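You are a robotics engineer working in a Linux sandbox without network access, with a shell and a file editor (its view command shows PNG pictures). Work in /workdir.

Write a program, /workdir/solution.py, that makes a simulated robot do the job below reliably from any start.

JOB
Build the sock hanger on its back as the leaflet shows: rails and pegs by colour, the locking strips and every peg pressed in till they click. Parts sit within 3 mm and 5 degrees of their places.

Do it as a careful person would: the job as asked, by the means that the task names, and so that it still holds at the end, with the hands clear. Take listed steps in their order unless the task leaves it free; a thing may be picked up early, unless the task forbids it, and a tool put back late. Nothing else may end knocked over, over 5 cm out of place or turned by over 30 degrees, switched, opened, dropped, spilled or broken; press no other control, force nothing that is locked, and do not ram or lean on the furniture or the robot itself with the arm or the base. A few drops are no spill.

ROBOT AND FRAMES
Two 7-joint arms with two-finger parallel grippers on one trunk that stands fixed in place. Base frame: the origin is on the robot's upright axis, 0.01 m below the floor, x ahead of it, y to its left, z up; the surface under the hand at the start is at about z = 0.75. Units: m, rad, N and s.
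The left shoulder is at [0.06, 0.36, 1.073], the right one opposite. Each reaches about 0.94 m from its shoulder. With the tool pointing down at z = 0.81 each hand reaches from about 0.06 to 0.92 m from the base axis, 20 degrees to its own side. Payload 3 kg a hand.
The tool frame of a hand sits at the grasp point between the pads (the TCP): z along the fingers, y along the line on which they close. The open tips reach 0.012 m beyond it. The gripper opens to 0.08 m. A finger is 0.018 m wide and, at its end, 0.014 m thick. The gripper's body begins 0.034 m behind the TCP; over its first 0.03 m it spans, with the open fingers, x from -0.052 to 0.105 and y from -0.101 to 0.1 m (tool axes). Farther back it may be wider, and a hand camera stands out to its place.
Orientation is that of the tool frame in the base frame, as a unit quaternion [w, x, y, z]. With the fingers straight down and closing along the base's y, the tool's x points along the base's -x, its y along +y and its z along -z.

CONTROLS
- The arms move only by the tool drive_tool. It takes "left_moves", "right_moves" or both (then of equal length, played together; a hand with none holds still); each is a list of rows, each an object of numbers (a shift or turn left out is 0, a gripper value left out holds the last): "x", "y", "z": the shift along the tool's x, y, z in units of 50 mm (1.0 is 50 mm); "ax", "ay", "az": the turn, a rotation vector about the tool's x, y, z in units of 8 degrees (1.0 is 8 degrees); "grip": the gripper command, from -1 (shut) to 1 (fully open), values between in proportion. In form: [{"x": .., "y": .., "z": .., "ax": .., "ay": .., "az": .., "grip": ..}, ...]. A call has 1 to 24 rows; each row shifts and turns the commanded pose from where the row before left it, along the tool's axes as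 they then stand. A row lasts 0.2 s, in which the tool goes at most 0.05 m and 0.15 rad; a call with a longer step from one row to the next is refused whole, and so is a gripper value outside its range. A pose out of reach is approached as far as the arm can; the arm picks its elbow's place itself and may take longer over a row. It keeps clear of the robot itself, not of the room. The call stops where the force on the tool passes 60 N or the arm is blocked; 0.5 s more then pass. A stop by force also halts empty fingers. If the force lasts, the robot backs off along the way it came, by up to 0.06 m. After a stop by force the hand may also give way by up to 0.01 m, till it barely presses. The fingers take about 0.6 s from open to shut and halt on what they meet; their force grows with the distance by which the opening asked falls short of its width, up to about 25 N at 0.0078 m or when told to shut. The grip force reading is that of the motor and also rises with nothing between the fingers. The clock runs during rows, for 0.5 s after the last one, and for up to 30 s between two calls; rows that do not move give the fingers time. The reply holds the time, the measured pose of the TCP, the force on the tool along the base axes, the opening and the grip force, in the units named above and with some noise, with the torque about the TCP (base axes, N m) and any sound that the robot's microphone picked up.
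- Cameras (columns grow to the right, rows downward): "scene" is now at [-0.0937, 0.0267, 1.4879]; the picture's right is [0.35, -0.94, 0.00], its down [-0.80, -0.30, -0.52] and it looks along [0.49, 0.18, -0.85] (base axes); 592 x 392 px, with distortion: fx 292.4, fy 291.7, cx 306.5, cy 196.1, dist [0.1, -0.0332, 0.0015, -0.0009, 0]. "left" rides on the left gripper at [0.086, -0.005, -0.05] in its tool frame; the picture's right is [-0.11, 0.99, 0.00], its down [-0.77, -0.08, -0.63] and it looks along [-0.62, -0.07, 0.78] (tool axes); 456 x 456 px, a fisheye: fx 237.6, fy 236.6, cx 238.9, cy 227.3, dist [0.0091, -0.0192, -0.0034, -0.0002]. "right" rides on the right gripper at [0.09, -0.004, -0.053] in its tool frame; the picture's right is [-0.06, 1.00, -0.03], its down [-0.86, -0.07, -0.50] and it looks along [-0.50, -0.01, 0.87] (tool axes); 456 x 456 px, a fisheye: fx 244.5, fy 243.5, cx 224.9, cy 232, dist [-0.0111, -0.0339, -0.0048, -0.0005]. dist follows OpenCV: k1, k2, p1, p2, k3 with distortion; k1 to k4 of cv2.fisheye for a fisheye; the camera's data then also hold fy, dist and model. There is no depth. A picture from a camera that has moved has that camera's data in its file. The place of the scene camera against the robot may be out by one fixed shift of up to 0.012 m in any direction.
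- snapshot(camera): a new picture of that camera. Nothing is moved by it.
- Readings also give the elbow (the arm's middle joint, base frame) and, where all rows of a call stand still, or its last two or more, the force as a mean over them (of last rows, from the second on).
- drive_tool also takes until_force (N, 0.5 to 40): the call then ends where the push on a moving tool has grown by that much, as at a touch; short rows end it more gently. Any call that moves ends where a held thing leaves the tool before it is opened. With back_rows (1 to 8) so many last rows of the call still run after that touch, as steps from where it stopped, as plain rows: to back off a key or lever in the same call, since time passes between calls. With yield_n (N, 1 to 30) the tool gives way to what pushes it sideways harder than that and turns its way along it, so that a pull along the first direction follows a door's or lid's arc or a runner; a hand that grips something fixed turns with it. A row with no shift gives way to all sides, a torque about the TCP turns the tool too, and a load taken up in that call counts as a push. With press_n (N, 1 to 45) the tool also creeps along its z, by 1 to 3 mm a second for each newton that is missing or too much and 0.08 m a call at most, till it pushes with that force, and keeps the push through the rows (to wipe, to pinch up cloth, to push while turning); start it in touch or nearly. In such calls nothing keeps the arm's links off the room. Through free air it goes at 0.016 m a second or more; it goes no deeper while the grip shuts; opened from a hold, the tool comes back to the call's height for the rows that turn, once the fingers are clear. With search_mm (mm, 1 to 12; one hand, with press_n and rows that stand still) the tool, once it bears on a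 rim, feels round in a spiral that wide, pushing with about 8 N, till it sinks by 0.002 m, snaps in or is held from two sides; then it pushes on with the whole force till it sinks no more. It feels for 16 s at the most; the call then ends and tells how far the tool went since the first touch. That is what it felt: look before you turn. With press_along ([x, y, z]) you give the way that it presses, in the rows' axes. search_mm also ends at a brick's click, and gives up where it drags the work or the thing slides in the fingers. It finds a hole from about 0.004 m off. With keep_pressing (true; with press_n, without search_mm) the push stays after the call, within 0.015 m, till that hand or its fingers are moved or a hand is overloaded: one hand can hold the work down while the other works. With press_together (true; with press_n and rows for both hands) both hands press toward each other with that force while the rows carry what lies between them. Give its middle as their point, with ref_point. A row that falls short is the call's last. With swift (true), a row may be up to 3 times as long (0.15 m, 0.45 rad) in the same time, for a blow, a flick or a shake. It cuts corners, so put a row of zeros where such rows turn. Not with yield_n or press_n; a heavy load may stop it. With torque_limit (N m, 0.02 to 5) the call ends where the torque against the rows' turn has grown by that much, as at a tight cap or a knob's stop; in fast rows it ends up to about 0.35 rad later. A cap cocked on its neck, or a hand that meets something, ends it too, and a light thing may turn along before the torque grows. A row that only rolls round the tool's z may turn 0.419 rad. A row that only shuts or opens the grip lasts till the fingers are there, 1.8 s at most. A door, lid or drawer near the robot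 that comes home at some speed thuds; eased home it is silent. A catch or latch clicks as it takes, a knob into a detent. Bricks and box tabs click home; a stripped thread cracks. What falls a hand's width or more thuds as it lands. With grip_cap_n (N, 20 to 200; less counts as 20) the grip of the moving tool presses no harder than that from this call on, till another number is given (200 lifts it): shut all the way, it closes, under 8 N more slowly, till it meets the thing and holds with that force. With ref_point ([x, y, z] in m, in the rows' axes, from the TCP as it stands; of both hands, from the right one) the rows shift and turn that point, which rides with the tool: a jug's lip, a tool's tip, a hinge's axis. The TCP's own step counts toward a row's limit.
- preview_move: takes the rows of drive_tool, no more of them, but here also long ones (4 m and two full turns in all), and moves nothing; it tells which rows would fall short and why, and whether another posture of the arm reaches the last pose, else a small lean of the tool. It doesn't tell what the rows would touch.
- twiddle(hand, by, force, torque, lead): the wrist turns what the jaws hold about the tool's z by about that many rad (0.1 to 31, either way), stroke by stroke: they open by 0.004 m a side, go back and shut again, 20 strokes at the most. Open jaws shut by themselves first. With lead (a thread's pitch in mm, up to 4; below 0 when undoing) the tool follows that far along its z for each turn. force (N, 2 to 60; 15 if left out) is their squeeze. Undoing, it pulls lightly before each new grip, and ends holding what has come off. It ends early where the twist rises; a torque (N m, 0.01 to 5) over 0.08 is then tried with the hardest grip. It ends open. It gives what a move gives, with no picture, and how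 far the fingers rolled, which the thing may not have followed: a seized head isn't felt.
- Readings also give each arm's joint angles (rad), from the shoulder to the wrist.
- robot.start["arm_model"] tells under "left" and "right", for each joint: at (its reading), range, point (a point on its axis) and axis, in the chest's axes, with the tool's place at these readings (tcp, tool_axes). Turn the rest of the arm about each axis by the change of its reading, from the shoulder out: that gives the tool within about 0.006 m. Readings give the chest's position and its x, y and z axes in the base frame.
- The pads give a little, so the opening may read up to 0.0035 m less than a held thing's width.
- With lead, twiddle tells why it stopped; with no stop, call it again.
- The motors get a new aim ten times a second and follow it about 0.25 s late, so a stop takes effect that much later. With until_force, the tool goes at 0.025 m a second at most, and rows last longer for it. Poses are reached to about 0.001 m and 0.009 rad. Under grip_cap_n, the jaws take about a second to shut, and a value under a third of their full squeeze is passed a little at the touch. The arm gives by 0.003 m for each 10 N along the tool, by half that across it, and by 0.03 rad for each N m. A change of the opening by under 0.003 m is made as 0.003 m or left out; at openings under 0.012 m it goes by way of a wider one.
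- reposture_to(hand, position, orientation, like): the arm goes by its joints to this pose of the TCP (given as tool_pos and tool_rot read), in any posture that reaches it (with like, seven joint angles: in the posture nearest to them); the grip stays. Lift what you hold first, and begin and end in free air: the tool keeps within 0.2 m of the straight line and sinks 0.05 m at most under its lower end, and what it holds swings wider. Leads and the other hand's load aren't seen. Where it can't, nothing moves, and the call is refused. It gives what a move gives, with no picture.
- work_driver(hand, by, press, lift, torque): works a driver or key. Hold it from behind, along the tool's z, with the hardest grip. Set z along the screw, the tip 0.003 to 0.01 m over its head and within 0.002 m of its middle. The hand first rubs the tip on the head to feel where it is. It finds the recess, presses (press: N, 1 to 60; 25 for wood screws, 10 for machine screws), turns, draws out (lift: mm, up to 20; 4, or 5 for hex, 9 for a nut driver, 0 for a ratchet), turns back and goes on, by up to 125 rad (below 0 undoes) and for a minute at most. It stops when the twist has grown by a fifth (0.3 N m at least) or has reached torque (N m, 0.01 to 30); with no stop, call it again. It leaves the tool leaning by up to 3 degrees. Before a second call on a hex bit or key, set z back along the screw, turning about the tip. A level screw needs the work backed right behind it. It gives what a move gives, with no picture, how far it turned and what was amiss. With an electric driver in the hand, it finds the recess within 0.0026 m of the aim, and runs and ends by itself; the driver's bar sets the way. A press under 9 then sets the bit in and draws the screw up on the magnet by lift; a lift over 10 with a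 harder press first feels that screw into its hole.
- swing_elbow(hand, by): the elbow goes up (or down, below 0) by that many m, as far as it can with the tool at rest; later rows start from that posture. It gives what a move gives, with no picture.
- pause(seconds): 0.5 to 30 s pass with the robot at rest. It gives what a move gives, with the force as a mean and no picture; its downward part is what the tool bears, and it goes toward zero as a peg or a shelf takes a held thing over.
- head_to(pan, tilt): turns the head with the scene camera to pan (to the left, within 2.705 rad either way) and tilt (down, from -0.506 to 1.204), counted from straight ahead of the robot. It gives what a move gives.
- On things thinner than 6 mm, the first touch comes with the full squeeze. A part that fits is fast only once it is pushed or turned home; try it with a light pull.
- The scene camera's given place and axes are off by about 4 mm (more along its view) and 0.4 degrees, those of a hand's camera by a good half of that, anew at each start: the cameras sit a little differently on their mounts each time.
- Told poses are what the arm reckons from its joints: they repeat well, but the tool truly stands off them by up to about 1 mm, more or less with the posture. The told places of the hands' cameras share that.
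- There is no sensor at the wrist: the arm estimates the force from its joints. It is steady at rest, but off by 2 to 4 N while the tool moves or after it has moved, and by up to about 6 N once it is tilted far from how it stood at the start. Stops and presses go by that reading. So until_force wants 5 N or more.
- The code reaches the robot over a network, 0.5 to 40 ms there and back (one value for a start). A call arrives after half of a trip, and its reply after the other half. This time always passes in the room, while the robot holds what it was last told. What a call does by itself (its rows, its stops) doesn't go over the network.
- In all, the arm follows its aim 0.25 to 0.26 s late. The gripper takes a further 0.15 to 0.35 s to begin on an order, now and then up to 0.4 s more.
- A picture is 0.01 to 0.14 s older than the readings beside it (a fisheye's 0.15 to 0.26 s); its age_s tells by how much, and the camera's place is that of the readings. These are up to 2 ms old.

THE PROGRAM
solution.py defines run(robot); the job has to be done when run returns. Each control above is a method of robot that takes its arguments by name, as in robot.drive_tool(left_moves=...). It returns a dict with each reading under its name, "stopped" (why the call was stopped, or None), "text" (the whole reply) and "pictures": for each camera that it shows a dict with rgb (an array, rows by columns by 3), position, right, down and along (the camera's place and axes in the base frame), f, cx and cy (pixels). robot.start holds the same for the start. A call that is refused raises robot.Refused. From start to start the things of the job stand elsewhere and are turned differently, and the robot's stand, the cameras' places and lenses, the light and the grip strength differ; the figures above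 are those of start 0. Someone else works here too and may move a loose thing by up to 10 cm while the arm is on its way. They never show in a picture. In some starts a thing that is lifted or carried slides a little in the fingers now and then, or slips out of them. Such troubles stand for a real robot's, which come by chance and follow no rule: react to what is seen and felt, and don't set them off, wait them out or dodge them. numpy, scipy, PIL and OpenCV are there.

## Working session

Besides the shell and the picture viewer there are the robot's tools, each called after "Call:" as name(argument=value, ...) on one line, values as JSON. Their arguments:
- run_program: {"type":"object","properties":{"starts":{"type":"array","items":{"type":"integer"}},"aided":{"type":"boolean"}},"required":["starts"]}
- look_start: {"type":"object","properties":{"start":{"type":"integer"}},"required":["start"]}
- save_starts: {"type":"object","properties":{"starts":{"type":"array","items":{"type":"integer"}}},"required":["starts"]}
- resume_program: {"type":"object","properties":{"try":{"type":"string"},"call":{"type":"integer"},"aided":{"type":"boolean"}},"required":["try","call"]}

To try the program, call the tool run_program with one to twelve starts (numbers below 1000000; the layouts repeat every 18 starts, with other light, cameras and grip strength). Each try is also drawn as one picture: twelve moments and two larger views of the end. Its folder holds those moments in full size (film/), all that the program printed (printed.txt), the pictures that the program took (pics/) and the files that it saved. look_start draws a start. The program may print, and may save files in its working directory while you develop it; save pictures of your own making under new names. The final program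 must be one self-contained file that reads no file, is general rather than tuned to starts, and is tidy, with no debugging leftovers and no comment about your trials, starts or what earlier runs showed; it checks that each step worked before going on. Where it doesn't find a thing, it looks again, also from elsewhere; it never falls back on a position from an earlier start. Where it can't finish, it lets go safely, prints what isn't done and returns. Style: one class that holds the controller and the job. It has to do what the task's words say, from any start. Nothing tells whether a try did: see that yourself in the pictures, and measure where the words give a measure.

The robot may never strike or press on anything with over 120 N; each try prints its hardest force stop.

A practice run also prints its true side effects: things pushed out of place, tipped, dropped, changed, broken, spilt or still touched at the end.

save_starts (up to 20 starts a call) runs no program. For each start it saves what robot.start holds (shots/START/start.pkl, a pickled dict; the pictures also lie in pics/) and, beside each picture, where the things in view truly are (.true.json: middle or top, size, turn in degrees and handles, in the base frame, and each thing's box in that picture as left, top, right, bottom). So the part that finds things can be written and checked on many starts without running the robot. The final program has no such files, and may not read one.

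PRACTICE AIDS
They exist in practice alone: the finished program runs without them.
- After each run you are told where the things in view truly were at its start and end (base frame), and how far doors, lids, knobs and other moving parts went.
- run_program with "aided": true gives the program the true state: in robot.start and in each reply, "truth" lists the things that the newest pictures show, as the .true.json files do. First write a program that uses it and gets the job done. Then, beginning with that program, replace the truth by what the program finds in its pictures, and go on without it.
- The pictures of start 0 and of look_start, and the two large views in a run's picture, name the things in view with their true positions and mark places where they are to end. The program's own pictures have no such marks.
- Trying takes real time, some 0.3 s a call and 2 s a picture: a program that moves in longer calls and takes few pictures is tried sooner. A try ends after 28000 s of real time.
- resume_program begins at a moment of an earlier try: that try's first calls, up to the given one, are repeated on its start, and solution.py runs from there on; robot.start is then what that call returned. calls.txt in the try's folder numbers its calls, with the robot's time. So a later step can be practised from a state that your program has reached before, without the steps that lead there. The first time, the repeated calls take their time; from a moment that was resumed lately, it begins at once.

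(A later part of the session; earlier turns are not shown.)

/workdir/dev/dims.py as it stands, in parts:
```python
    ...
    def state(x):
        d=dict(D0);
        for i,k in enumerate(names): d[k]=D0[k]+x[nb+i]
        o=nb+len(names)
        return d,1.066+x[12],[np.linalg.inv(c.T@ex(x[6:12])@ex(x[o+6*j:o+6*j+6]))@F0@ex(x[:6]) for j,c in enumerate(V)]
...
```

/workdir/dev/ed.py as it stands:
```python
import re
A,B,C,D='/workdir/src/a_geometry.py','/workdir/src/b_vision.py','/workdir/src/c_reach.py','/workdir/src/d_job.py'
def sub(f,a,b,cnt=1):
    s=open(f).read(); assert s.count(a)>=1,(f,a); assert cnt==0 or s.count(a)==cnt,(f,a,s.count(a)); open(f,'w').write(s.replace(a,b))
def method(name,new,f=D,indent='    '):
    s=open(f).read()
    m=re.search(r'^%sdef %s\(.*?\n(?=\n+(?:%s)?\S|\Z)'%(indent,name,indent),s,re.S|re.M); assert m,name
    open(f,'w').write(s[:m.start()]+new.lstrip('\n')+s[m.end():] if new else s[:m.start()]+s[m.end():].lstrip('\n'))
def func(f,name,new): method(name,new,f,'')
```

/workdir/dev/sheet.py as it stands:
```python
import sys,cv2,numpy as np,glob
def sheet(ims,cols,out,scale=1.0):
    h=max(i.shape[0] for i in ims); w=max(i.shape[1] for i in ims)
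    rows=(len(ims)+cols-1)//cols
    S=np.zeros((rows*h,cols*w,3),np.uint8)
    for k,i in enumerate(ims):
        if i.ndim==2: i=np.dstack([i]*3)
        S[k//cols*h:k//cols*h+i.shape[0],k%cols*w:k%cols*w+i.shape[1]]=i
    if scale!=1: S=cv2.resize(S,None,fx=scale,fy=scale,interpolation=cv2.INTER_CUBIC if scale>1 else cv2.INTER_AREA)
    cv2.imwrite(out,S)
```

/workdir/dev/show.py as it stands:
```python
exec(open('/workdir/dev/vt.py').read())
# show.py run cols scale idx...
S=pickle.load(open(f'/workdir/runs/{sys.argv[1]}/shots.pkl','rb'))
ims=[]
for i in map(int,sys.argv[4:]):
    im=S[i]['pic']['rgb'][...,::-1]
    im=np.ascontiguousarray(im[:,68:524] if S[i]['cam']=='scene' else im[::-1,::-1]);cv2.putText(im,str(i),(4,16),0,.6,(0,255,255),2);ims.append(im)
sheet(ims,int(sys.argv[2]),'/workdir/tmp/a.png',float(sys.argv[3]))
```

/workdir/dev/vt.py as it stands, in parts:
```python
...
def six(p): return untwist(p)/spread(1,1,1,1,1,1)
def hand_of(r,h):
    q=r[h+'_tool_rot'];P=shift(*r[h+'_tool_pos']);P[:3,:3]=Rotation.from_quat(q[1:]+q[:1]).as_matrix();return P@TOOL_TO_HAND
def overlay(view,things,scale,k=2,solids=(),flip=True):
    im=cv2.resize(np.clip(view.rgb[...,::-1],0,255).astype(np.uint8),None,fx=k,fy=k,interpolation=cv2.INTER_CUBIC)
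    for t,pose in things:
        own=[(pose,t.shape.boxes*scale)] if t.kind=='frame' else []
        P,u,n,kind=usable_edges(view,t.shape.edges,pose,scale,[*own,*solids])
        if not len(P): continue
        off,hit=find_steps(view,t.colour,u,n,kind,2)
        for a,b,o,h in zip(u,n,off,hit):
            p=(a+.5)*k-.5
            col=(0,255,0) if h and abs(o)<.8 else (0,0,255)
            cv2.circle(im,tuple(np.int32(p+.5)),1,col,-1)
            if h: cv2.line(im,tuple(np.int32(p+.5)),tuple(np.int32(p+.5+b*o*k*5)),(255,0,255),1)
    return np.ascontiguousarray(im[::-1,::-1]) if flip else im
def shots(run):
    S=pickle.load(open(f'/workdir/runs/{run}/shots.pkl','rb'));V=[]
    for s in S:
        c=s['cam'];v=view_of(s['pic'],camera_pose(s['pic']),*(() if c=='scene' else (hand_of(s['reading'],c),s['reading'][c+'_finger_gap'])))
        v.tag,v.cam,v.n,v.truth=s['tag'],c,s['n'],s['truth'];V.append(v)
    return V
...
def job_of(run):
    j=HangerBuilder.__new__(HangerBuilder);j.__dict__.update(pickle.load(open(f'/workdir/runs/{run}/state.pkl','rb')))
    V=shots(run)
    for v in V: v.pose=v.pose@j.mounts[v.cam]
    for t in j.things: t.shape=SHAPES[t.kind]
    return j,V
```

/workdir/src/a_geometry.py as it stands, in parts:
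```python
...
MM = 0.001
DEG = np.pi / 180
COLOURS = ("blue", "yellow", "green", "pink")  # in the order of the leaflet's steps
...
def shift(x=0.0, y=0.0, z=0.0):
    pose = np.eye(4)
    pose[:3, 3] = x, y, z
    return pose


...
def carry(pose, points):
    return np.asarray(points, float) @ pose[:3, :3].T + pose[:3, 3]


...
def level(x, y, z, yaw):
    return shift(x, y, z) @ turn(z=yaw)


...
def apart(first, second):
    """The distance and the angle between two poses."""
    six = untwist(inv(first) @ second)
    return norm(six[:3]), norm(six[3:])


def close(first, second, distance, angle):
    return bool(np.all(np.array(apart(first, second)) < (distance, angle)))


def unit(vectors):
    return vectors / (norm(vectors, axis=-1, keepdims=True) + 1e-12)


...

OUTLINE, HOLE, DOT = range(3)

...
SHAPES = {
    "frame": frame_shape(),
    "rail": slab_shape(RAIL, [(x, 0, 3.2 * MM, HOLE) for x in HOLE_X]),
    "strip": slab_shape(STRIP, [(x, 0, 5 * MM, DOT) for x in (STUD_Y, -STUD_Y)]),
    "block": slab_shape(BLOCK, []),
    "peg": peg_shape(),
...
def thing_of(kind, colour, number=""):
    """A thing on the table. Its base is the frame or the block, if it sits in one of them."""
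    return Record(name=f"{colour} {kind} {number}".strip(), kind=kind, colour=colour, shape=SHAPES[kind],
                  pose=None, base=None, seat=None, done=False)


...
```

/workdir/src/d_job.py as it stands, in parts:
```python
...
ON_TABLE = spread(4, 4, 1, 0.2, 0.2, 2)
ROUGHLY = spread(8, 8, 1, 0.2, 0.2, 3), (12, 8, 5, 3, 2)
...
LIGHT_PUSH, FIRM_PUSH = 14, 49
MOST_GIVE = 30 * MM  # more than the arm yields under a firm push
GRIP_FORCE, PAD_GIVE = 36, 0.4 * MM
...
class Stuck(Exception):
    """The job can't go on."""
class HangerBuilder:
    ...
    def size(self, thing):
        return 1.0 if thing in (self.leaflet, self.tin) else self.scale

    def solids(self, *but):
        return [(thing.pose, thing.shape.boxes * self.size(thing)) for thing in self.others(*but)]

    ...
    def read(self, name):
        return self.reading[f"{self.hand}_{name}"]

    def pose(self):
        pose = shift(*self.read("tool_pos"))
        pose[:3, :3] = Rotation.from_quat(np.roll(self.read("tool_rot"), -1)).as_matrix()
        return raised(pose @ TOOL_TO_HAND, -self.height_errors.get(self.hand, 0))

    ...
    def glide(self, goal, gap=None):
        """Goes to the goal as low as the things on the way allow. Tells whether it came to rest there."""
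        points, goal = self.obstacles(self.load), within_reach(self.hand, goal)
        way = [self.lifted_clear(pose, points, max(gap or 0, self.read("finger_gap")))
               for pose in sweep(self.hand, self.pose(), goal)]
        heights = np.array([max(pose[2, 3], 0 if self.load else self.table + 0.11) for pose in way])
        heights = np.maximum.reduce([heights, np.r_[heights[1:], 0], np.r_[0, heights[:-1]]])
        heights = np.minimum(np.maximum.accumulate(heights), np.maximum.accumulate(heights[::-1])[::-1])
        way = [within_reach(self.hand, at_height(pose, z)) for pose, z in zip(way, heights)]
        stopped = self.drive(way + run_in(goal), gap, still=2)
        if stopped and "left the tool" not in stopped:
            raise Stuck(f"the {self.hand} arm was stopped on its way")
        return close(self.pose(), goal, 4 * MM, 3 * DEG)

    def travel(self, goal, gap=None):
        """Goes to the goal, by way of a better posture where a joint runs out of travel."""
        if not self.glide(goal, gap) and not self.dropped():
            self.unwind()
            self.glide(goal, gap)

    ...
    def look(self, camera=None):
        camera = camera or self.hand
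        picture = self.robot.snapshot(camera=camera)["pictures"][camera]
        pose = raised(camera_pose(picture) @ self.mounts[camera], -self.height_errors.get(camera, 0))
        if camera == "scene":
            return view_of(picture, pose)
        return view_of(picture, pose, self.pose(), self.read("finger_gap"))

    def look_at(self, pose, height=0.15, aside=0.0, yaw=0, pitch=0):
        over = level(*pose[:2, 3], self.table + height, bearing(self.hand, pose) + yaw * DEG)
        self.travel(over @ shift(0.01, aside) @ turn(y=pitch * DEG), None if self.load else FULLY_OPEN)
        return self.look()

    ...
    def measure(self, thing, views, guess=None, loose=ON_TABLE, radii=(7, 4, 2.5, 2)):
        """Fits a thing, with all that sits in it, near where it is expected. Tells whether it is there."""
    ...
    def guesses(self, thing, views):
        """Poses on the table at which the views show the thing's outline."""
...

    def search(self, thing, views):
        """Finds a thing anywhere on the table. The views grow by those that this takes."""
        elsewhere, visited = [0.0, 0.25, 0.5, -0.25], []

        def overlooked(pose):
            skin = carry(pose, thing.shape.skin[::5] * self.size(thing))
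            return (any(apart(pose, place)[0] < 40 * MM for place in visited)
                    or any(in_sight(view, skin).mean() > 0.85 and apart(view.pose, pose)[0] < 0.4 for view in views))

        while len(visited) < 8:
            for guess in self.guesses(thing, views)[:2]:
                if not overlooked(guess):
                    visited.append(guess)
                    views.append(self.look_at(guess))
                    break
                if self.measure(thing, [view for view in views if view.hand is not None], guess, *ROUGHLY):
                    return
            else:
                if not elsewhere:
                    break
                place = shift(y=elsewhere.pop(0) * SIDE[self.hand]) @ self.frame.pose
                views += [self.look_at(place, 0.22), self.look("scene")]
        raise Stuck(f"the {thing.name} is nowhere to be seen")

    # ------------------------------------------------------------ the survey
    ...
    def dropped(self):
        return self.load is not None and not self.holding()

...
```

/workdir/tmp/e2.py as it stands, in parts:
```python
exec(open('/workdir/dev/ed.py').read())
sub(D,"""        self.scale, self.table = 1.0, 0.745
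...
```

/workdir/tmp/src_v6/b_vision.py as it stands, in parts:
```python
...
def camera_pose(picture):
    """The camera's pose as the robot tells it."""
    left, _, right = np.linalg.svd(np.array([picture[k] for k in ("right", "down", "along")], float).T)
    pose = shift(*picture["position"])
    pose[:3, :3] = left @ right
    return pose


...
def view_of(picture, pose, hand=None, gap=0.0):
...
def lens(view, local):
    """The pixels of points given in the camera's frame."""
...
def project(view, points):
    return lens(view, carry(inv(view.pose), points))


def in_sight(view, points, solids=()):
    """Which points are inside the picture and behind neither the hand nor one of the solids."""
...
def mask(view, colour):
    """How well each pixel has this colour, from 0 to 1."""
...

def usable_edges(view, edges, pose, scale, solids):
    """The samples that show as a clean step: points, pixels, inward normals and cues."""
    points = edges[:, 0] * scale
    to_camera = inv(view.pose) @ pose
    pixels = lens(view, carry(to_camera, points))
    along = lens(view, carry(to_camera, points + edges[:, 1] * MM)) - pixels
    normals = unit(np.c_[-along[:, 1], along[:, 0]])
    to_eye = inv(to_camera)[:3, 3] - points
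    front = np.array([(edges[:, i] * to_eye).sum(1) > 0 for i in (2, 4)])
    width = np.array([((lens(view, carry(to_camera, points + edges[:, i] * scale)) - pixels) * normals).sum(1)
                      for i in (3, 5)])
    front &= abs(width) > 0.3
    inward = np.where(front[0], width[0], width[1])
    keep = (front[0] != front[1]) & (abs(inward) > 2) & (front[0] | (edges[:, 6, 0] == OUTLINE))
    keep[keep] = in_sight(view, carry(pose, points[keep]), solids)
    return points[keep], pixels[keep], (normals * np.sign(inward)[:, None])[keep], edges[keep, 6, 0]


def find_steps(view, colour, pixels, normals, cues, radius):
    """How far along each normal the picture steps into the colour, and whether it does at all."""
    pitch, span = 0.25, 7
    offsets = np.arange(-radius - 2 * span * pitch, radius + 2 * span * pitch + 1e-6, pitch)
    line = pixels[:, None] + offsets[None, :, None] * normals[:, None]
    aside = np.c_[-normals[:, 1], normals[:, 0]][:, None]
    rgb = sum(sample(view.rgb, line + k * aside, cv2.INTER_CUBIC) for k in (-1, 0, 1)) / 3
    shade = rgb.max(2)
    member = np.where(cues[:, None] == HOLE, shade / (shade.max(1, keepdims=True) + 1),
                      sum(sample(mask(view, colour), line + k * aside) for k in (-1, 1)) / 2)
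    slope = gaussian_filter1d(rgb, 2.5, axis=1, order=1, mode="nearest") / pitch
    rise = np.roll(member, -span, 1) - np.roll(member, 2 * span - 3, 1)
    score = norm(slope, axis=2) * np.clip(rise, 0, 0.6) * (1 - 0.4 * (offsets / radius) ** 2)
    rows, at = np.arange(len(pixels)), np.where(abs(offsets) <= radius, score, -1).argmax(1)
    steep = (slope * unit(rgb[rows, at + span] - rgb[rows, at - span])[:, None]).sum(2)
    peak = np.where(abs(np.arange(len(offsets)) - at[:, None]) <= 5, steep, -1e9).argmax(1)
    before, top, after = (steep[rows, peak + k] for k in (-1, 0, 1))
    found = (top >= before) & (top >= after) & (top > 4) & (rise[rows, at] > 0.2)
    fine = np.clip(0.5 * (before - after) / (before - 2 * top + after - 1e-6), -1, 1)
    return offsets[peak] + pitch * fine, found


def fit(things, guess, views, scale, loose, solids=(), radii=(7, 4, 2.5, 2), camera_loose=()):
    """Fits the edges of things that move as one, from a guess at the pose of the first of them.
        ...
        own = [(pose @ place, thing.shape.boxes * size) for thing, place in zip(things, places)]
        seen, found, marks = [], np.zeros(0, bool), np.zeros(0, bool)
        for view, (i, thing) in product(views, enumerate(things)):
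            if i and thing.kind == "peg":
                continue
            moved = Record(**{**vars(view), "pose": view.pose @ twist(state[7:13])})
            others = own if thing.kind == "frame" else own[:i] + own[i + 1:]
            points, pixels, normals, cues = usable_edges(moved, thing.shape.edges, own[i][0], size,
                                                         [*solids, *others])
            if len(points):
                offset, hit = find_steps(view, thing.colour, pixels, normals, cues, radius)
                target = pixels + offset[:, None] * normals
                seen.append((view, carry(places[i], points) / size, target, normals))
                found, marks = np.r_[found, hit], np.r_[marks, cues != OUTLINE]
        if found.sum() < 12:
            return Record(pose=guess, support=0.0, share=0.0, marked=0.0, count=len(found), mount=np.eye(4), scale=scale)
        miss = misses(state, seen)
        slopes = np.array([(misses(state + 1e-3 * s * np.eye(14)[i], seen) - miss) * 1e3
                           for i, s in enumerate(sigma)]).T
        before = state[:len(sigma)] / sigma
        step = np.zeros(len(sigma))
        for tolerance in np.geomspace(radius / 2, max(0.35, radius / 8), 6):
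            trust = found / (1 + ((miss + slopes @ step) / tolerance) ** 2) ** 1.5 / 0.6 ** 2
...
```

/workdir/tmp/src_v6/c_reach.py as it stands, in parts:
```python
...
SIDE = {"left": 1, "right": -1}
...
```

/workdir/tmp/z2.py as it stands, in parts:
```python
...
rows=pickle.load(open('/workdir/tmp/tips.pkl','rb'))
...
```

```bash
cd /workdir && python3 dev/tr.py 035_start94 42 30 | cut -c1-200; echo; python3 dev/tr.py 035_start92 7 5 | cut -c1-300;  python3 dev/tr.py 035_start92 309 9 | cut -c1-300; python3 dev/tr.py 035_start93 451 3 | cut -c1-300; python3 dev/show.py 035_start94 4 0.75 11 12 13 16 18 20 22 23
```

```text
42 l 16 520.5 -154.5 814.5 y -28.3 L0.2 -12.0 F [-0.9 0.3 -1.5] g80.0 0.1 
43 snapshot left #18 
 fit white frame 1 v 1 at [510.4 -143.1 734.9] -18.4 d [-0.5 -0.26 -0. -0.15 0.01 -0.85] sup 0.97 share 0.98 n 272
 fit white frame 1 v 6 at [512.1 -147.2 733.6] -18.4 d [2.82 -3.33 -1.3 0.16 -0.17 -0.02] sup 0.93 share 0.97 n 1656
44 l 13 551.6 108.2 922.8 y -27.1 L-0.1 0.1 F [0.6 0.2 -0.9] g80.0 0.1 
45 snapshot left #19 
46 l 11 552.4 332.6 923.5 y -3.3 L-0.1 0.1 F [0.0 0.3 -2.6] g80.0 0.0 
47 snapshot left #20 
-- search white leaflet
48 l 19 639.9 -196.6 882.9 y -43.9 L0.1 -0.2 F [-1.3 0.9 -0.7] g80.0 0.1 
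49 snapshot left #21 
 fit white leaflet 1 v 9 at [752.6 -307.1 734.8] -5.9 d [-7.82 3.03 -0.11 -0.02 0.12 0.37] sup 0.93 share 0.95 n 388
-- search blue rail
 fit blue rail 1 v 9 at [537.4 120.8 735.3] -22.7 d [-0.5 -0.44 0.38 0.03 0.08 -0.17] sup 0.85 share 0.91 n 308
-- search yellow rail
 fit yellow rail 1 v 9 at [662. 331.6 736.3] 16.0 d [-1.81 1.11 1.37 -0.01 0.02 0.98] sup 0.77 share 0.80 n 196
-- search green rail
 fit green rail 1 v 9 at [644.6 -8.5 739.9] -14.6 d [-4.12 -1.64 4.98 -0.03 -0.17 0.42] sup 0.37 share 0.54 n 711
 fit green rail 1 v 9 at [406. -515. 734.9] -87.5 d [0. 0. 0. 0. 0. -0.] sup 0.00 share 0.00 n 20
50 l 9 518.9 -154.7 953.9 y -48.2 L-0.2 0.1 F [-0.8 0.5 -0.6] g80.0 0.1 
51 snapshot left #22 
52 snapshot scene #23 
 fit green rail 1 v 10 at [644.6 -8.4 740.2] -14.5 d [-1.26 -0.72 5.33 0.02 -0.21 0.46] sup 0.38 share 0.63 n 811
 fit green rail 1 v 10 at [729.8 -30.5 740.6] -14.7 d [-12.95 1.21 5.72 0.02 0.15 0.29] sup 0.02 share 0.27 n 753
53 l 12 521.2 97.6 954.7 y -29.7 L0.4 -0.0 F [-0.6 -0.1 -1.6] g80.0 0.0 J [0.9 0.1 -0.4 2.3 0.1 0.8 -0.0] 
54 snapshot left #24 
55 snapshot scene #25 
 fit green rail 1 v 11 at [644.8 -8.4 739.7] -14.5 d [-1.04 -0.7 4.79 0.03 -0.22 0.49] sup 0.40 share 0.57 n 911
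 fit green rail 1 v 11 at [724.1 -28.8 740.5] -14.6 d [-18.91 1.35 5.63 0.03 0.13 0.37] sup 0.01 share 0.27 n 855
56 l 12 522.6 353.0 952.6 y -0.7 L0.1 0.3 F [-0.1 0.3 0.1] g80.0 0.0 J [0.7 -0.1 -0.7 2.5 -0.1 0.7 0.1] 
57 snapshot left #26 
58 snapshot scene #27 
 fit green rail 1 v 12 at [644.6 -8.4 740.3] -14.5 d [-1.24 -0.77 5.4 0.05 -0.26 0.47] sup 0.40 share 0.62 n 1010
 fit green rail 1 v 12 at [722.5 -28.5 740.9] -14.7 d [-20.56 1.22 6.06 0.04 0.12 0.34] sup 0.01 share 0.30 n 955
59 l 23 465.9 -325.4 957.2 y -59.7 L-0.1 -0.2 F [-1.5 0.3 -1.2] g80.0 0.1 J [1.1 1.1 -0.1 0.7 0.1 1.4 -0.0] 
60 l 24 469.1 432.7 1061.7 y 10.4 L0.1 -0.2 F [-1.0 1.6 -0.6] g80.0 0.1 J [0.6 -0.5 -0.7 2.5 -0.4 1.1 0.3] 
61 l 1 469.1 432.6 1061.7 y 10.4 L0.1 -0.2 F [-1.1 1.7 -0.6] g80.0 0.0 J [0.6 -0.5 -0.7 2.5 -0.4 1.1 0.3] 
62 repos l 0 473.5 432.8 1062.8 y 10.0 L-0.1 0.1 F [-1.5 0.7 -1.8] g80.0 0.0 J [-0.0 -0.4 -0.1 2.5 -0.1 1.0 0.0] 
63 l 24 469.9 -324.8 951.7 y -59.2 L0.4 -0.0 F [-0.6 0.5 -2.5] g80.0 0.1 J [0.9 1.1 0.4 0.7 -0.3 1.4 0.1] 
64 l 1 469.9 -324.9 951.9 y -59.2 L0.4 -0.0 F [-0.5 0.6 -2.4] g80.0 0.1 J [0.9 1.1 0.4 0.7 -0.3 1.4 0.1] 
65 snapshot left #28 
66 snapshot scene #29 
 fit green rail 1 v 13 at [644.6 -8.4 740.3] -14.5 d [-1.24 -0.77 5.4 0.05 -0.26 0.47] sup 0.40 share 0.62 n 1010
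 fit green rail 1 v 13 at [722.5 -28.5 740.9] -14.7 d [-20.56 1.22 6.06 0.04 0.12 0.34] sup 0.01 share 0.30 n 955
67 l 24 299.3 548.0 1026.4 y 39.2 L-0.1 0.3 F [-0.2 0.2 -2.4] g80.0 0.1 J [-0.4 -0.8 -0.3 2.9 -0.3 1.1 0.2] 
68 l 10 255.7 777.1 1042.7 y 65.0 L0.1 -0.1 F [-0.6 1.2 -1.6] g80.0 0.0 J [-0.5 -0.3 -0.6 2.4 -0.2 1.0 0.2] 
69 repos l 0 254.8 776.9 1042.4 y 65.1 L-0.3 0.0 F [-0.4 0.7 -1.8] g80.0 0.0 J [0.0 -0.5 -1.1 2.4 -0.5 1.1 0.4] 
70 snapshot scene #30 


7 r 24 615.3 46.6 966.8 y 28.2 L1.4 -7.0 F [-0.9 2.4 0.9] g80.0 0.2 
8 r 7 661.5 155.0 952.3 y 40.7 L-0.1 -7.9 F [-0.7 0.9 0.6] g80.0 0.1 
9 r 21 471.8 -432.1 1063.6 y -10.2 L0.2 0.0 F [0.4 2.2 -0.1] g80.0 0.1 
10 repos r 0 473.9 -432.3 1062.8 y -10.2 L0.0 -0.1 F [0.5 2.5 1.2] g80.0 0.1 
11 r 21 661.7 154.5 955.2 y 40.6 L0.1 -8.2 F [-0.5 0.2 0.5] g80.0 0.1 
309 r 1 620.1 117.0 798.6 y -1.5 L0.1 0.6 F [-0.4 1.6 53.2] g12.2 23.3  | [0.3 -0.7 8.6] t1/0.6
 pushed yellow peg 1 -2.4 False first touch [-0.5 0.2 6.2]
310 r 3 617.5 113.7 798.9 y -1.5 L-0.4 1.1 F [2.6 5.1 24.8] g12.2 23.0  | [0.9 -0.4 5.9] t2/0.9
311 snapshot right #67 out
 fit white frame 10 v 1 at [675. 150. 740.5] -1.9 d [-0.46 -0.53 -0.78 0.03 -0.1 0.11] sup 0.68 share 0.71 n 474
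312 r 8 668.9 136.4 832.7 y -1.0 L-1.0 1.3 F [-0.5 0.5 1.0] g12.2 23.1  | [1.5 -0.1 6.1] t2/1.2
313 r 23 473.9 -432.2 1062.9 y -10.2 L-0.0 0.3 F [-1.0 1.5 0.8] g12.2 22.9 J [-0.8 -0.4 0.6 2.5 0.3 1.1 -0.2]  | [0.6 -0.4 5.9] t1/0.4
314 repos r 0 473.4 -432.6 1062.4 y -9.8 L0.0 -0.1 F [-1.7 0.9 2.5] g12.2 22.9 J [-0.2 -0.4 0.0 2.5 0.0 1.0 -0.0] 
315 r 23 673.2 138.7 848.2 y -1.4 L-0.0 0.7 F [1.0 1.3 1.8] g12.2 22.9  | [1.2 -0.4 5.6] t1/0.6
316 snapshot right #68 line yellow peg 1
 fit yellow peg 1 v 1 at [673.5 138.5 804.5] -2.0 d [-0. -0.25 -0. -0.07 -0. -0.07] sup 0.24 share 0.67 n 72
 fit white frame 10 v 1 at [671.9 147.4 740.7] -1.8 d [-2.96 -2.7 -0.53 0. -0.16 0.16] sup 0.72 share 0.80 n 786
 fit yellow rail 1 v 1 at [669.9 110.7 749.9] -1.9 d [1.28 -0.72 0. -0. 0. -0.12] sup 0.70 share 0.71 n 141
 hold changed [-0. -0.25 -0. -0.07 -0. -0.07]
 swing -7.5
317 r 6 670.2 116.2 835.4 y -1.4 L-0.2 1.0 F [0.0 1.5 0.7] g12.2 22.9  | [1.2 -0.7 6.4] t2/0.8
451 r 24 260.3 -738.8 1046.4 y -62.5 L-0.4 0.2 F [0.8 1.4 0.4] g79.7 0.1 J [-1.1 -0.3 0.0 2.5 -0.0 1.0 0.0] 
452 r 5 251.3 -775.3 1045.3 y -65.3 L-0.1 -0.2 F [1.0 0.8 0.5] g79.7 0.1 J [-1.1 -0.2 -0.0 2.4 -0.0 1.0 0.0] 
453 repos r 0 254.5 -776.8 1042.9 y -65.3 L-0.1 -0.2 F [2.0 0.7 0.9] g79.7 0.0 J [-1.2 -0.2 0.1 2.4 0.0 1.0 -0.0] 
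```

View /workdir/tmp/a.png

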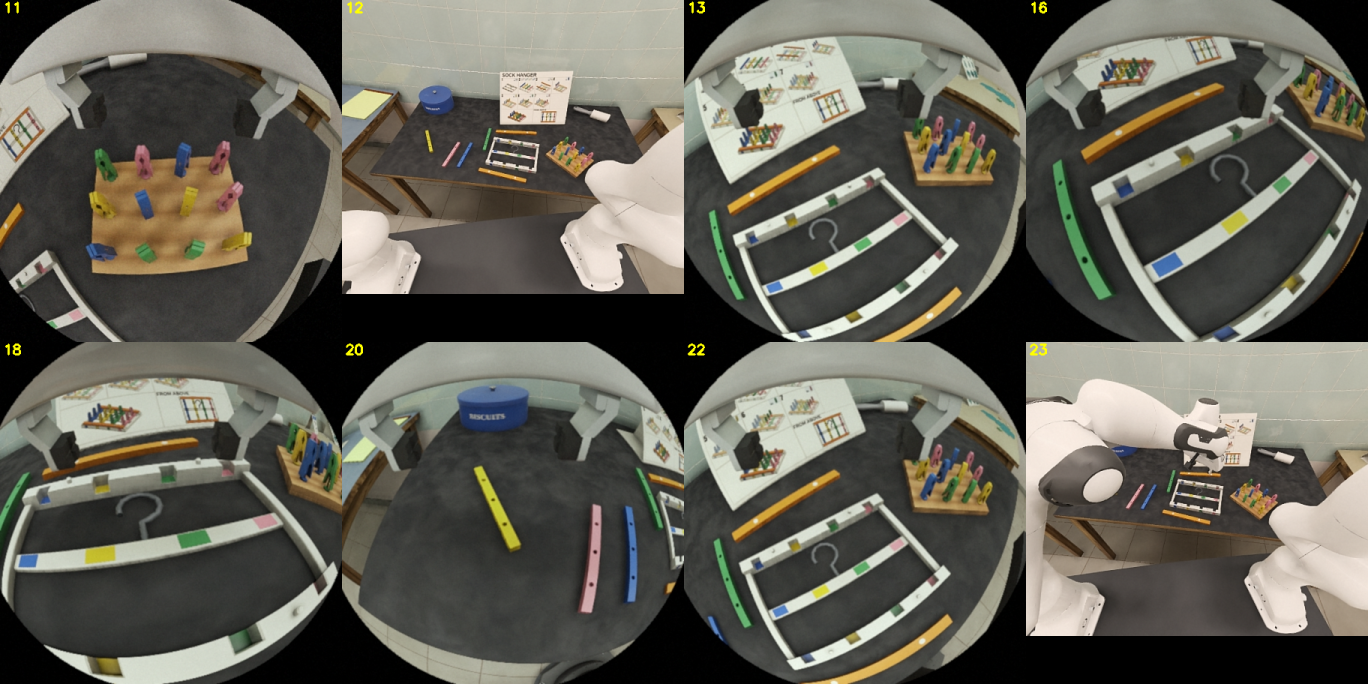

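```bash
cd /workdir && cat > tmp/g94.py <<'E'
exec(open('/workdir/dev/vt.py').read())
j,V=job_of('035_start94'); g=j.rails[2]; pose=level(.6455,-.0097,j.table,-15*DEG)
ims=[]
for i in (13,16,19):
    v=V[i];c=np.int32(project(v,pose[None,:3,3])[0]);k=4
    x0,y0=np.clip(c[0]-50,0,356),np.clip(c[1]-75,0,306)
    crop=lambda im:np.ascontiguousarray(im[y0*k:(y0+150)*k,x0*k:(x0+100)*k][::-1,::-1])
    ims.append(crop(overlay(v,[(g,pose)],j.scale,k,flip=False)))
    ims.append(crop(cv2.cvtColor(cv2.resize(np.uint8(mask(v,'green')*255),None,fx=k,fy=k),cv2.COLOR_GRAY2BGR)))
    r=fit([g],pose,[v],j.scale,ON_TABLE,j.solids(g));print(i,six(inv(pose)@r.pose),r.support,r.share)
    print(np.int32(v.rgb[c[1],c[0]-14:c[0]+12]).tolist())
cv2.imwrite('/workdir/tmp/a.png',cv2.resize(np.hstack(ims),None,fx=.65,fy=.65,interpolation=cv2.INTER_AREA))
E
python3 tmp/g94.py
```

```text
13 [ 1.84  4.49 -0.07  0.02 -0.04  0.17] 0.8321089258261822 0.9444444444444444
[[48, 48, 49], [48, 47, 49], [46, 46, 48], [45, 44, 46], [43, 42, 44], [41, 40, 41], [40, 39, 39], [35, 36, 36], [29, 32, 31], [25, 31, 27], [24, 37, 27], [24, 44, 27], [21, 50, 25], [23, 64, 28], [58, 115, 69], [96, 167, 111], [100, 178, 116], [98, 178, 113], [96, 175, 113], [97, 175, 114], [96, 174, 113], [99, 174, 114], [100, 169, 115], [92, 146, 104], [59, 92, 67], [48, 62, 51]]
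16 [-0.13  1.41 -0.78  0.06 -0.03  0.37] 0.774974012460793 0.79
[[31, 31, 32], [29, 30, 30], [28, 29, 29], [27, 28, 27], [25, 26, 25], [25, 26, 25], [23, 29, 24], [22, 35, 25], [25, 38, 25], [24, 41, 24], [22, 44, 25], [19, 47, 23], [32, 73, 38], [67, 120, 76], [81, 146, 92], [82, 152, 97], [80, 152, 92], [79, 151, 92], [78, 151, 94], [76, 148, 90], [76, 147, 91], [77, 148, 92], [79, 150, 92], [80, 150, 95], [81, 150, 96], [81, 151, 97]]
19 [ 2.42 -1.11 -0.2  -0.04 -0.06  0.3 ] 0.4932187282018215 0.9
[[35, 37, 38], [35, 36, 34], [32, 37, 33], [32, 48, 35], [49, 80, 53], [73, 121, 82], [79, 138, 90], [79, 142, 90], [75, 140, 87], [73, 139, 86], [76, 142, 89], [75, 140, 88], [76, 142, 90], [74, 139, 87], [77, 142, 88], [81, 145, 93], [74, 131, 86], [55, 104, 65], [30, 69, 38], [18, 47, 23], [21, 43, 25], [28, 42, 31], [31, 37, 32], [30, 34, 31], [35, 35, 34], [34, 34, 34]]
```

View /workdir/tmp/a.png

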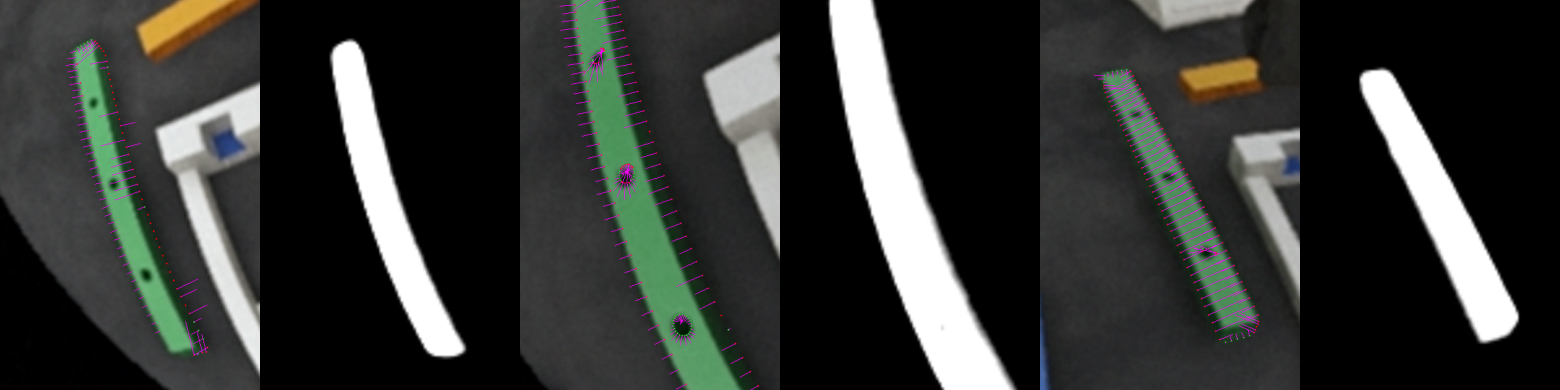

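```bash
cd /workdir && cp -r src tmp/src_v7 && cat > tmp/mkrail.py <<'E'
exec(open('/workdir/dev/vt.py').read())
import os
out=[]
for d in sorted(glob.glob('/workdir/runs/0[23]*_start*')):
    run=os.path.basename(d)
    if run<'024' or not os.path.exists(d+'/state.pkl'): continue
    try: st=pickle.load(open(d+'/state.pkl','rb'));S=pickle.load(open(d+'/shots.pkl','rb'))
    except Exception as e: print(run,e);continue
    if not S or S[0]['n']>10: continue
    err=st.get('height_errors',{}).get('left',0)
    keep=[s for s in S[:24] if s['cam']=='left' and not s['tag']]+[s for s in S if s['tag'].startswith('take') and 'rail' in s['tag'] and s['cam']=='left']
    out.append(dict(run=run,scale=st['scale'],table=st['table']+err,mount=st['mounts']['left'],shots=keep))
pickle.dump(out,open('/workdir/tmp/rails.pkl','wb'));print(len(out))
E
python3 tmp/mkrail.py; ls -la tmp/rails.pkl; cat > tmp/railfit.py <<'E'
exec(open('/workdir/dev/vt.py').read())
R=pickle.load(open('/workdir/tmp/rails.pkl','rb'));rows=[];multi=[]
rng=np.random.default_rng(0)
for r in R:
    V=[view_of(s['pic'],camera_pose(s['pic'])@r['mount'],hand_of(s['reading'],'left'),s['reading']['left_finger_gap']) for s in r['shots']]
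    def tp(S,name):
        T=[t for s in S for t in s['truth'] or [] if t['name']==name]
        return level(*T[-1]['centre'][:2],r['table'],(T[-1]['yaw']+90)*DEG) if T and T[-1]['tilt']<2 and abs(T[-1]['centre'][2]-r['table']-(.0145 if 'frame' in name else .006))<.003 else None
    SV=[(s,v) for s,v in zip(r['shots'],V) if not s['tag']]
    fp=tp([s for s,_ in SV],'hanger frame');sol=[(fp,SHAPES['frame'].boxes*r['scale'])] if fp is not None else []
    for c in COLOURS:
        t=thing_of('rail',c);p=tp([s for s,_ in SV],c+' rail')
        if p is not None:
            f=fit([t],p@level(*rng.normal(0,.002,2),0,0),[v for _,v in SV],r['scale'],ROUGHLY[0],sol,ROUGHLY[1]);multi.append((r['run'],c,*six(inv(p)@f.pose)[:3],f.support,f.share))
        for s,v in zip(r['shots'],V):
            if s['tag']=='take %s rail'%c and (p:=tp([s],c+' rail')) is not None:
                f=fit([t],p@level(*rng.normal(0,.001,2),0,0),[v],r['scale'],ON_TABLE,sol);rows.append((r['run'],c,*six(inv(p)@f.pose)[:3],f.support,f.share))
for name,X in (('multi',multi),('take',rows)):
    for c in COLOURS:
        A=np.array([x[2:] for x in X if x[1]==c]);print(name,c,len(A),'rms',np.sqrt((A[:,:3]**2).mean(0)),'max',abs(A[:,:3]).max(0),'sup',np.sort(A[:,3])[:3],'%.2f'%A[:,3].mean(),'share',np.sort(A[:,4])[:2],'%.2f'%A[:,4].mean())
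E
time python3 tmp/railfit.py
cat > tmp/e3.py <<'E'
exec(open('/workdir/dev/ed.py').read())
sub(A,"OUTLINE, HOLE, DOT = range(3)","OUTLINE, CREASE, HOLE, DOT = range(4)")
sub(B,"""    keep[keep] = in_sight(view, carry(pose, points[keep]), solids)
    return points[keep], pixels[keep], (normals * np.sign(inward)[:, None])[keep], edges[keep, 6, 0]
""","""    creases = front.all(0) & (abs(width) > 2).all(0) & (edges[:, 2] @ pose[2, :3] > 0.9) & with_creases
    keep |= creases
    keep[keep] = in_sight(view, carry(pose, points[keep]), solids)
    cues = np.where(creases, CREASE, edges[:, 6, 0])
    return points[keep], pixels[keep], (normals * np.sign(inward)[:, None])[keep], cues[keep]
""")
sub(B,"def usable_edges(view, edges, pose, scale, solids):","def usable_edges(view, edges, pose, scale, solids, with_creases=False):")
sub(B,"np.where(cues[:, None] == HOLE,","np.where(np.isin(cues, (CREASE, HOLE))[:, None],")
sub(B,"[*solids, *others])",'[*solids, *others], thing.kind == "rail")')
sub(B,"""                seen.append((view, carry(places[i], points) / size, target, normals))
                found, marks = np.r_[found, hit], np.r_[marks, cues != OUTLINE]
""","""                keep = hit | (cues != CREASE)  # a crease shows only in some lights
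                seen.append((view, carry(places[i], points[keep]) / size, target[keep], normals[keep]))
                found, marks = np.r_[found, hit[keep]], np.r_[marks, cues[keep] >= HOLE]
""")
E
python3 tmp/e3.py; python3 tmp/railfit.py
```

```text
026_start72 [Errno 2] No such file or directory: '/workdir/runs/026_start72/shots.pkl'
026_start73 [Errno 2] No such file or directory: '/workdir/runs/026_start73/shots.pkl'
026_start74 [Errno 2] No such file or directory: '/workdir/runs/026_start74/shots.pkl'
026_start75 [Errno 2] No such file or directory: '/workdir/runs/026_start75/shots.pkl'
46
-rw-r--r-- 1 agent agent 404573504 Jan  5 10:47 tmp/rails.pkl
multi blue 45 rms [0.7  0.51 0.53] max [1.63 1.68 1.6 ] sup [0.5  0.66 0.66] 0.82 share [0.7  0.73] 0.85
multi yellow 45 rms [0.66 0.51 1.24] max [2.04 1.1  7.24] sup [0.26 0.48 0.59] 0.82 share [0.43 0.7 ] 0.89
multi green 45 rms [0.65 0.56 1.41] max [1.89 2.09 5.45] sup [0.37 0.37 0.52] 0.80 share [0.57 0.62] 0.85
multi pink 45 rms [0.73 0.48 0.71] max [2.22 1.24 3.13] sup [0.45 0.69 0.72] 0.85 share [0.56 0.71] 0.89
take blue 40 rms [0.69 0.45 0.39] max [1.85 1.49 0.83] sup [0.76 0.77 0.78] 0.90 share [0.89 0.89] 0.98
take yellow 48 rms [0.52 1.21 0.32] max [1.04 5.6  0.72] sup [0.   0.   0.69] 0.87 share [0.  0.8] 0.95
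take green 54 rms [2.   0.59 0.34] max [14.22  1.72  0.87] sup [0.   0.66 0.68] 0.88 share [0.   0.73] 0.95
take pink 42 rms [0.67 0.46 0.43] max [1.4  1.06 0.89] sup [0.71 0.79 0.81] 0.91 share [0.88 0.92] 0.98
multi blue 45 rms [0.68 0.52 0.38] max [1.47 1.71 1.06] sup [0.58 0.61 0.63] 0.84 share [0.74 0.75] 0.89
multi yellow 45 rms [0.55 0.51 0.44] max [1.45 1.11 1.02] sup [0.64 0.69 0.74] 0.87 share [0.76 0.78] 0.92
multi green 45 rms [0.47 0.58 0.47] max [1.3  1.87 1.28] sup [0.64 0.64 0.74] 0.85 share [0.68 0.68] 0.89
multi pink 45 rms [0.64 0.52 0.39] max [1.91 1.2  1.19] sup [0.66 0.71 0.77] 0.88 share [0.69 0.78] 0.91
take blue 40 rms [0.65 0.45 0.4 ] max [1.47 1.49 0.83] sup [0.78 0.8  0.8 ] 0.90 share [0.89 0.89] 0.98
take yellow 48 rms [0.52 1.21 0.32] max [1.04 5.53 0.72] sup [0.   0.   0.76] 0.88 share [0.  0.8] 0.96
take green 54 rms [2.02 0.58 0.33] max [14.38  1.72  0.87] sup [0.   0.73 0.75] 0.88 share [0.   0.76] 0.95
take pink 42 rms [0.6  0.46 0.46] max [1.19 1.06 0.93] sup [0.76 0.77 0.79] 0.93 share [0.86 0.86] 0.98
real	0m33.376s
user	0m31.900s
sys	0m0.844s
```

```bash
cd /workdir && cat > tmp/e4.py <<'E'
exec(open('/workdir/dev/ed.py').read())
func(B,'usable_edges','''
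def usable_edges(view, edges, pose, scale, solids, with_creases):
    """The samples that show as a clean step: points, pixels, inward normals and cues.

    Creases run between the top and a side, which may be too dark to show against the table.
    """
    points = edges[:, 0] * scale
    to_camera = inv(view.pose) @ pose
    pixels = lens(view, carry(to_camera, points))
    along = lens(view, carry(to_camera, points + edges[:, 1] * MM)) - pixels
    normals = unit(np.c_[-along[:, 1], along[:, 0]])
    to_eye = inv(to_camera)[:3, 3] - points
    front = np.array([(edges[:, i] * to_eye).sum(1) > 0 for i in (2, 4)])
    top = np.array([edges[:, i] @ pose[2, :3] > 0.9 for i in (2, 4)])
    width = np.array([((lens(view, carry(to_camera, points + edges[:, i] * scale)) - pixels) * normals).sum(1)
                      for i in (3, 5)])
    creases = with_creases & top.any(0) & (front & (abs(width) > 2)).all(0)
    front = np.where(creases, top, front & (abs(width) > 0.3))
    cues, inward = np.where(creases, CREASE, edges[:, 6, 0]), np.where(front[0], width[0], width[1])
    keep = (front[0] != front[1]) & (abs(inward) > 2) & (front[0] | (cues < HOLE))
    keep[keep] = in_sight(view, carry(pose, points[keep]), solids)
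    return points[keep], pixels[keep], (normals * np.sign(inward)[:, None])[keep], cues[keep]
''')
sub(D,"MOST_GIVE = 30 * MM","MOST_GIVE = 60 * MM")
sub(D,"Tells whether it came to rest there.","Tells whether the joints had the travel.")
sub(D,"return close(self.pose(), goal, 4 * MM, 3 * DEG)",'return "at its end" not in self.reading["text"]')
sub(D,"if not self.glide(goal, gap) and not self.dropped():","if not self.glide(goal, gap):")
method('search','''
    def search(self, thing, views):
        """Finds a thing anywhere on the table. The views grow by those that this takes."""
        elsewhere, visits = [0.0, 0.25, 0.5, -0.25], []
        while len(visits) < 8:
            for guess in self.guesses(thing, views)[:2]:
                skin = carry(guess, thing.shape.skin[::5] * self.size(thing))
                near = [view for view in views if apart(view.pose, guess)[0] < 0.4]
                own = [view for place, view in visits if apart(guess, place)[0] < 40 * MM]
                if own or any(in_sight(view, skin).mean() > 0.85 for view in near):
                    choices = [view for view in views if view.hand is not None], own
                    if any(self.measure(thing, some, guess, *ROUGHLY) for some in choices):
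                        return
                if not own:
                    views.append(self.look_at(guess))
                    visits.append((guess, views[-1]))
                    break
            else:
                if not elsewhere:
                    break
                place = shift(y=elsewhere.pop(0) * SIDE[self.hand]) @ self.frame.pose
                views += [self.look_at(place, 0.22), self.look("scene")]
        raise Stuck(f"the {thing.name} is nowhere to be seen")
''')
sub('/workdir/dev/vt.py',"[*own,*solids])","[*own,*solids],t.kind=='rail')")
E
python3 tmp/e4.py; python3 tmp/railfit.py | head -4; grep -h "fit orange strip 1 v \([7-9]\|1[0-9]\)" runs/0[23]*/trace.txt | sed 's/.*d \[//; s/\]//' | awk '{print $8, $10, $3}' | sort -n | head -8 | tr '\n' ';'; echo;  grep -h "fit wood block" runs/0[23]*/trace.txt | sed 's/.*d \[//; s/\]//' | awk '{print $8, $10, $3}' | sort -n | head -12 | tr '\n' ';'; echo; cat dev/lost.py; ls tmp/lost
```

```text
multi blue 45 rms [0.68 0.52 0.38] max [1.47 1.71 1.06] sup [0.58 0.61 0.63] 0.84 share [0.74 0.75] 0.89
multi yellow 45 rms [0.55 0.51 0.44] max [1.45 1.11 1.02] sup [0.64 0.69 0.74] 0.87 share [0.76 0.78] 0.92
multi green 45 rms [0.47 0.58 0.47] max [1.3  1.87 1.28] sup [0.64 0.64 0.74] 0.85 share [0.68 0.68] 0.89
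multi pink 45 rms [0.64 0.52 0.39] max [1.91 1.2  1.19] sup [0.66 0.71 0.77] 0.88 share [0.69 0.78] 0.91
0.06 0.41 -0.52;0.43 0.85 3.54;0.46 0.73 4.25;0.47 0.62 1.21;0.54 0.64 2.48;0.62 0.72 0.3;0.66 0.71 0.16;0.66 0.85 -0.24;
0.00 0.00 0.;0.00 0.00 0.;0.00 0.00 0.;0.00 0.00 0.;0.00 0.00 0.;0.00 0.00 0.;0.00 0.00 0.;0.00 0.00 0.;0.00 0.00 0.;0.00 0.00 0.;0.00 0.00 0.;0.00 0.00 0.;
exec(open('/workdir/dev/vt.py').read())
# lost.py run n... : saves the views of the nth looks for a lost part into tmp/lost/
import os;os.makedirs('/workdir/tmp/lost',exist_ok=True)
run=sys.argv[1];S=pickle.load(open(f'/workdir/runs/{run}/shots.pkl','rb'))
I=[i for i,s in enumerate(S) if s['cam']=='scene' and s['tag'].startswith('lost') and S[i-1]['cam']!='scene']
for k in map(int,sys.argv[2:]):
    pickle.dump((run,S[I[k]-3:I[k]+1]),open(f'/workdir/tmp/lost/{run}_{k:02d}.pkl','wb'))
025_start58_00.pkl
026_start72_00.pkl
026_start72_01.pkl
026_start73_00.pkl
026_start73_01.pkl
026_start73_02.pkl
026_start73_03.pkl
026_start73_04.pkl
026_start73_05.pkl
026_start74_00.pkl
026_start74_04.pkl
026_start74_05.pkl
026_start74_06.pkl
026_start74_07.pkl
026_start75_00.pkl
026_start75_01.pkl
026_start75_04.pkl
026_start75_05.pkl
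026_start75_09.pkl
028_start77_03.pkl
028_start77_04.pkl
028_start78_00.pkl
028_start78_01.pkl
028_start78_02.pkl
028_start78_04.pkl
028_start79_00.pkl
028_start79_01.pkl
028_start79_03.pkl
028_start79_04.pkl
028_start80_01.pkl
028_start80_02.pkl
028_start80_05.pkl
```

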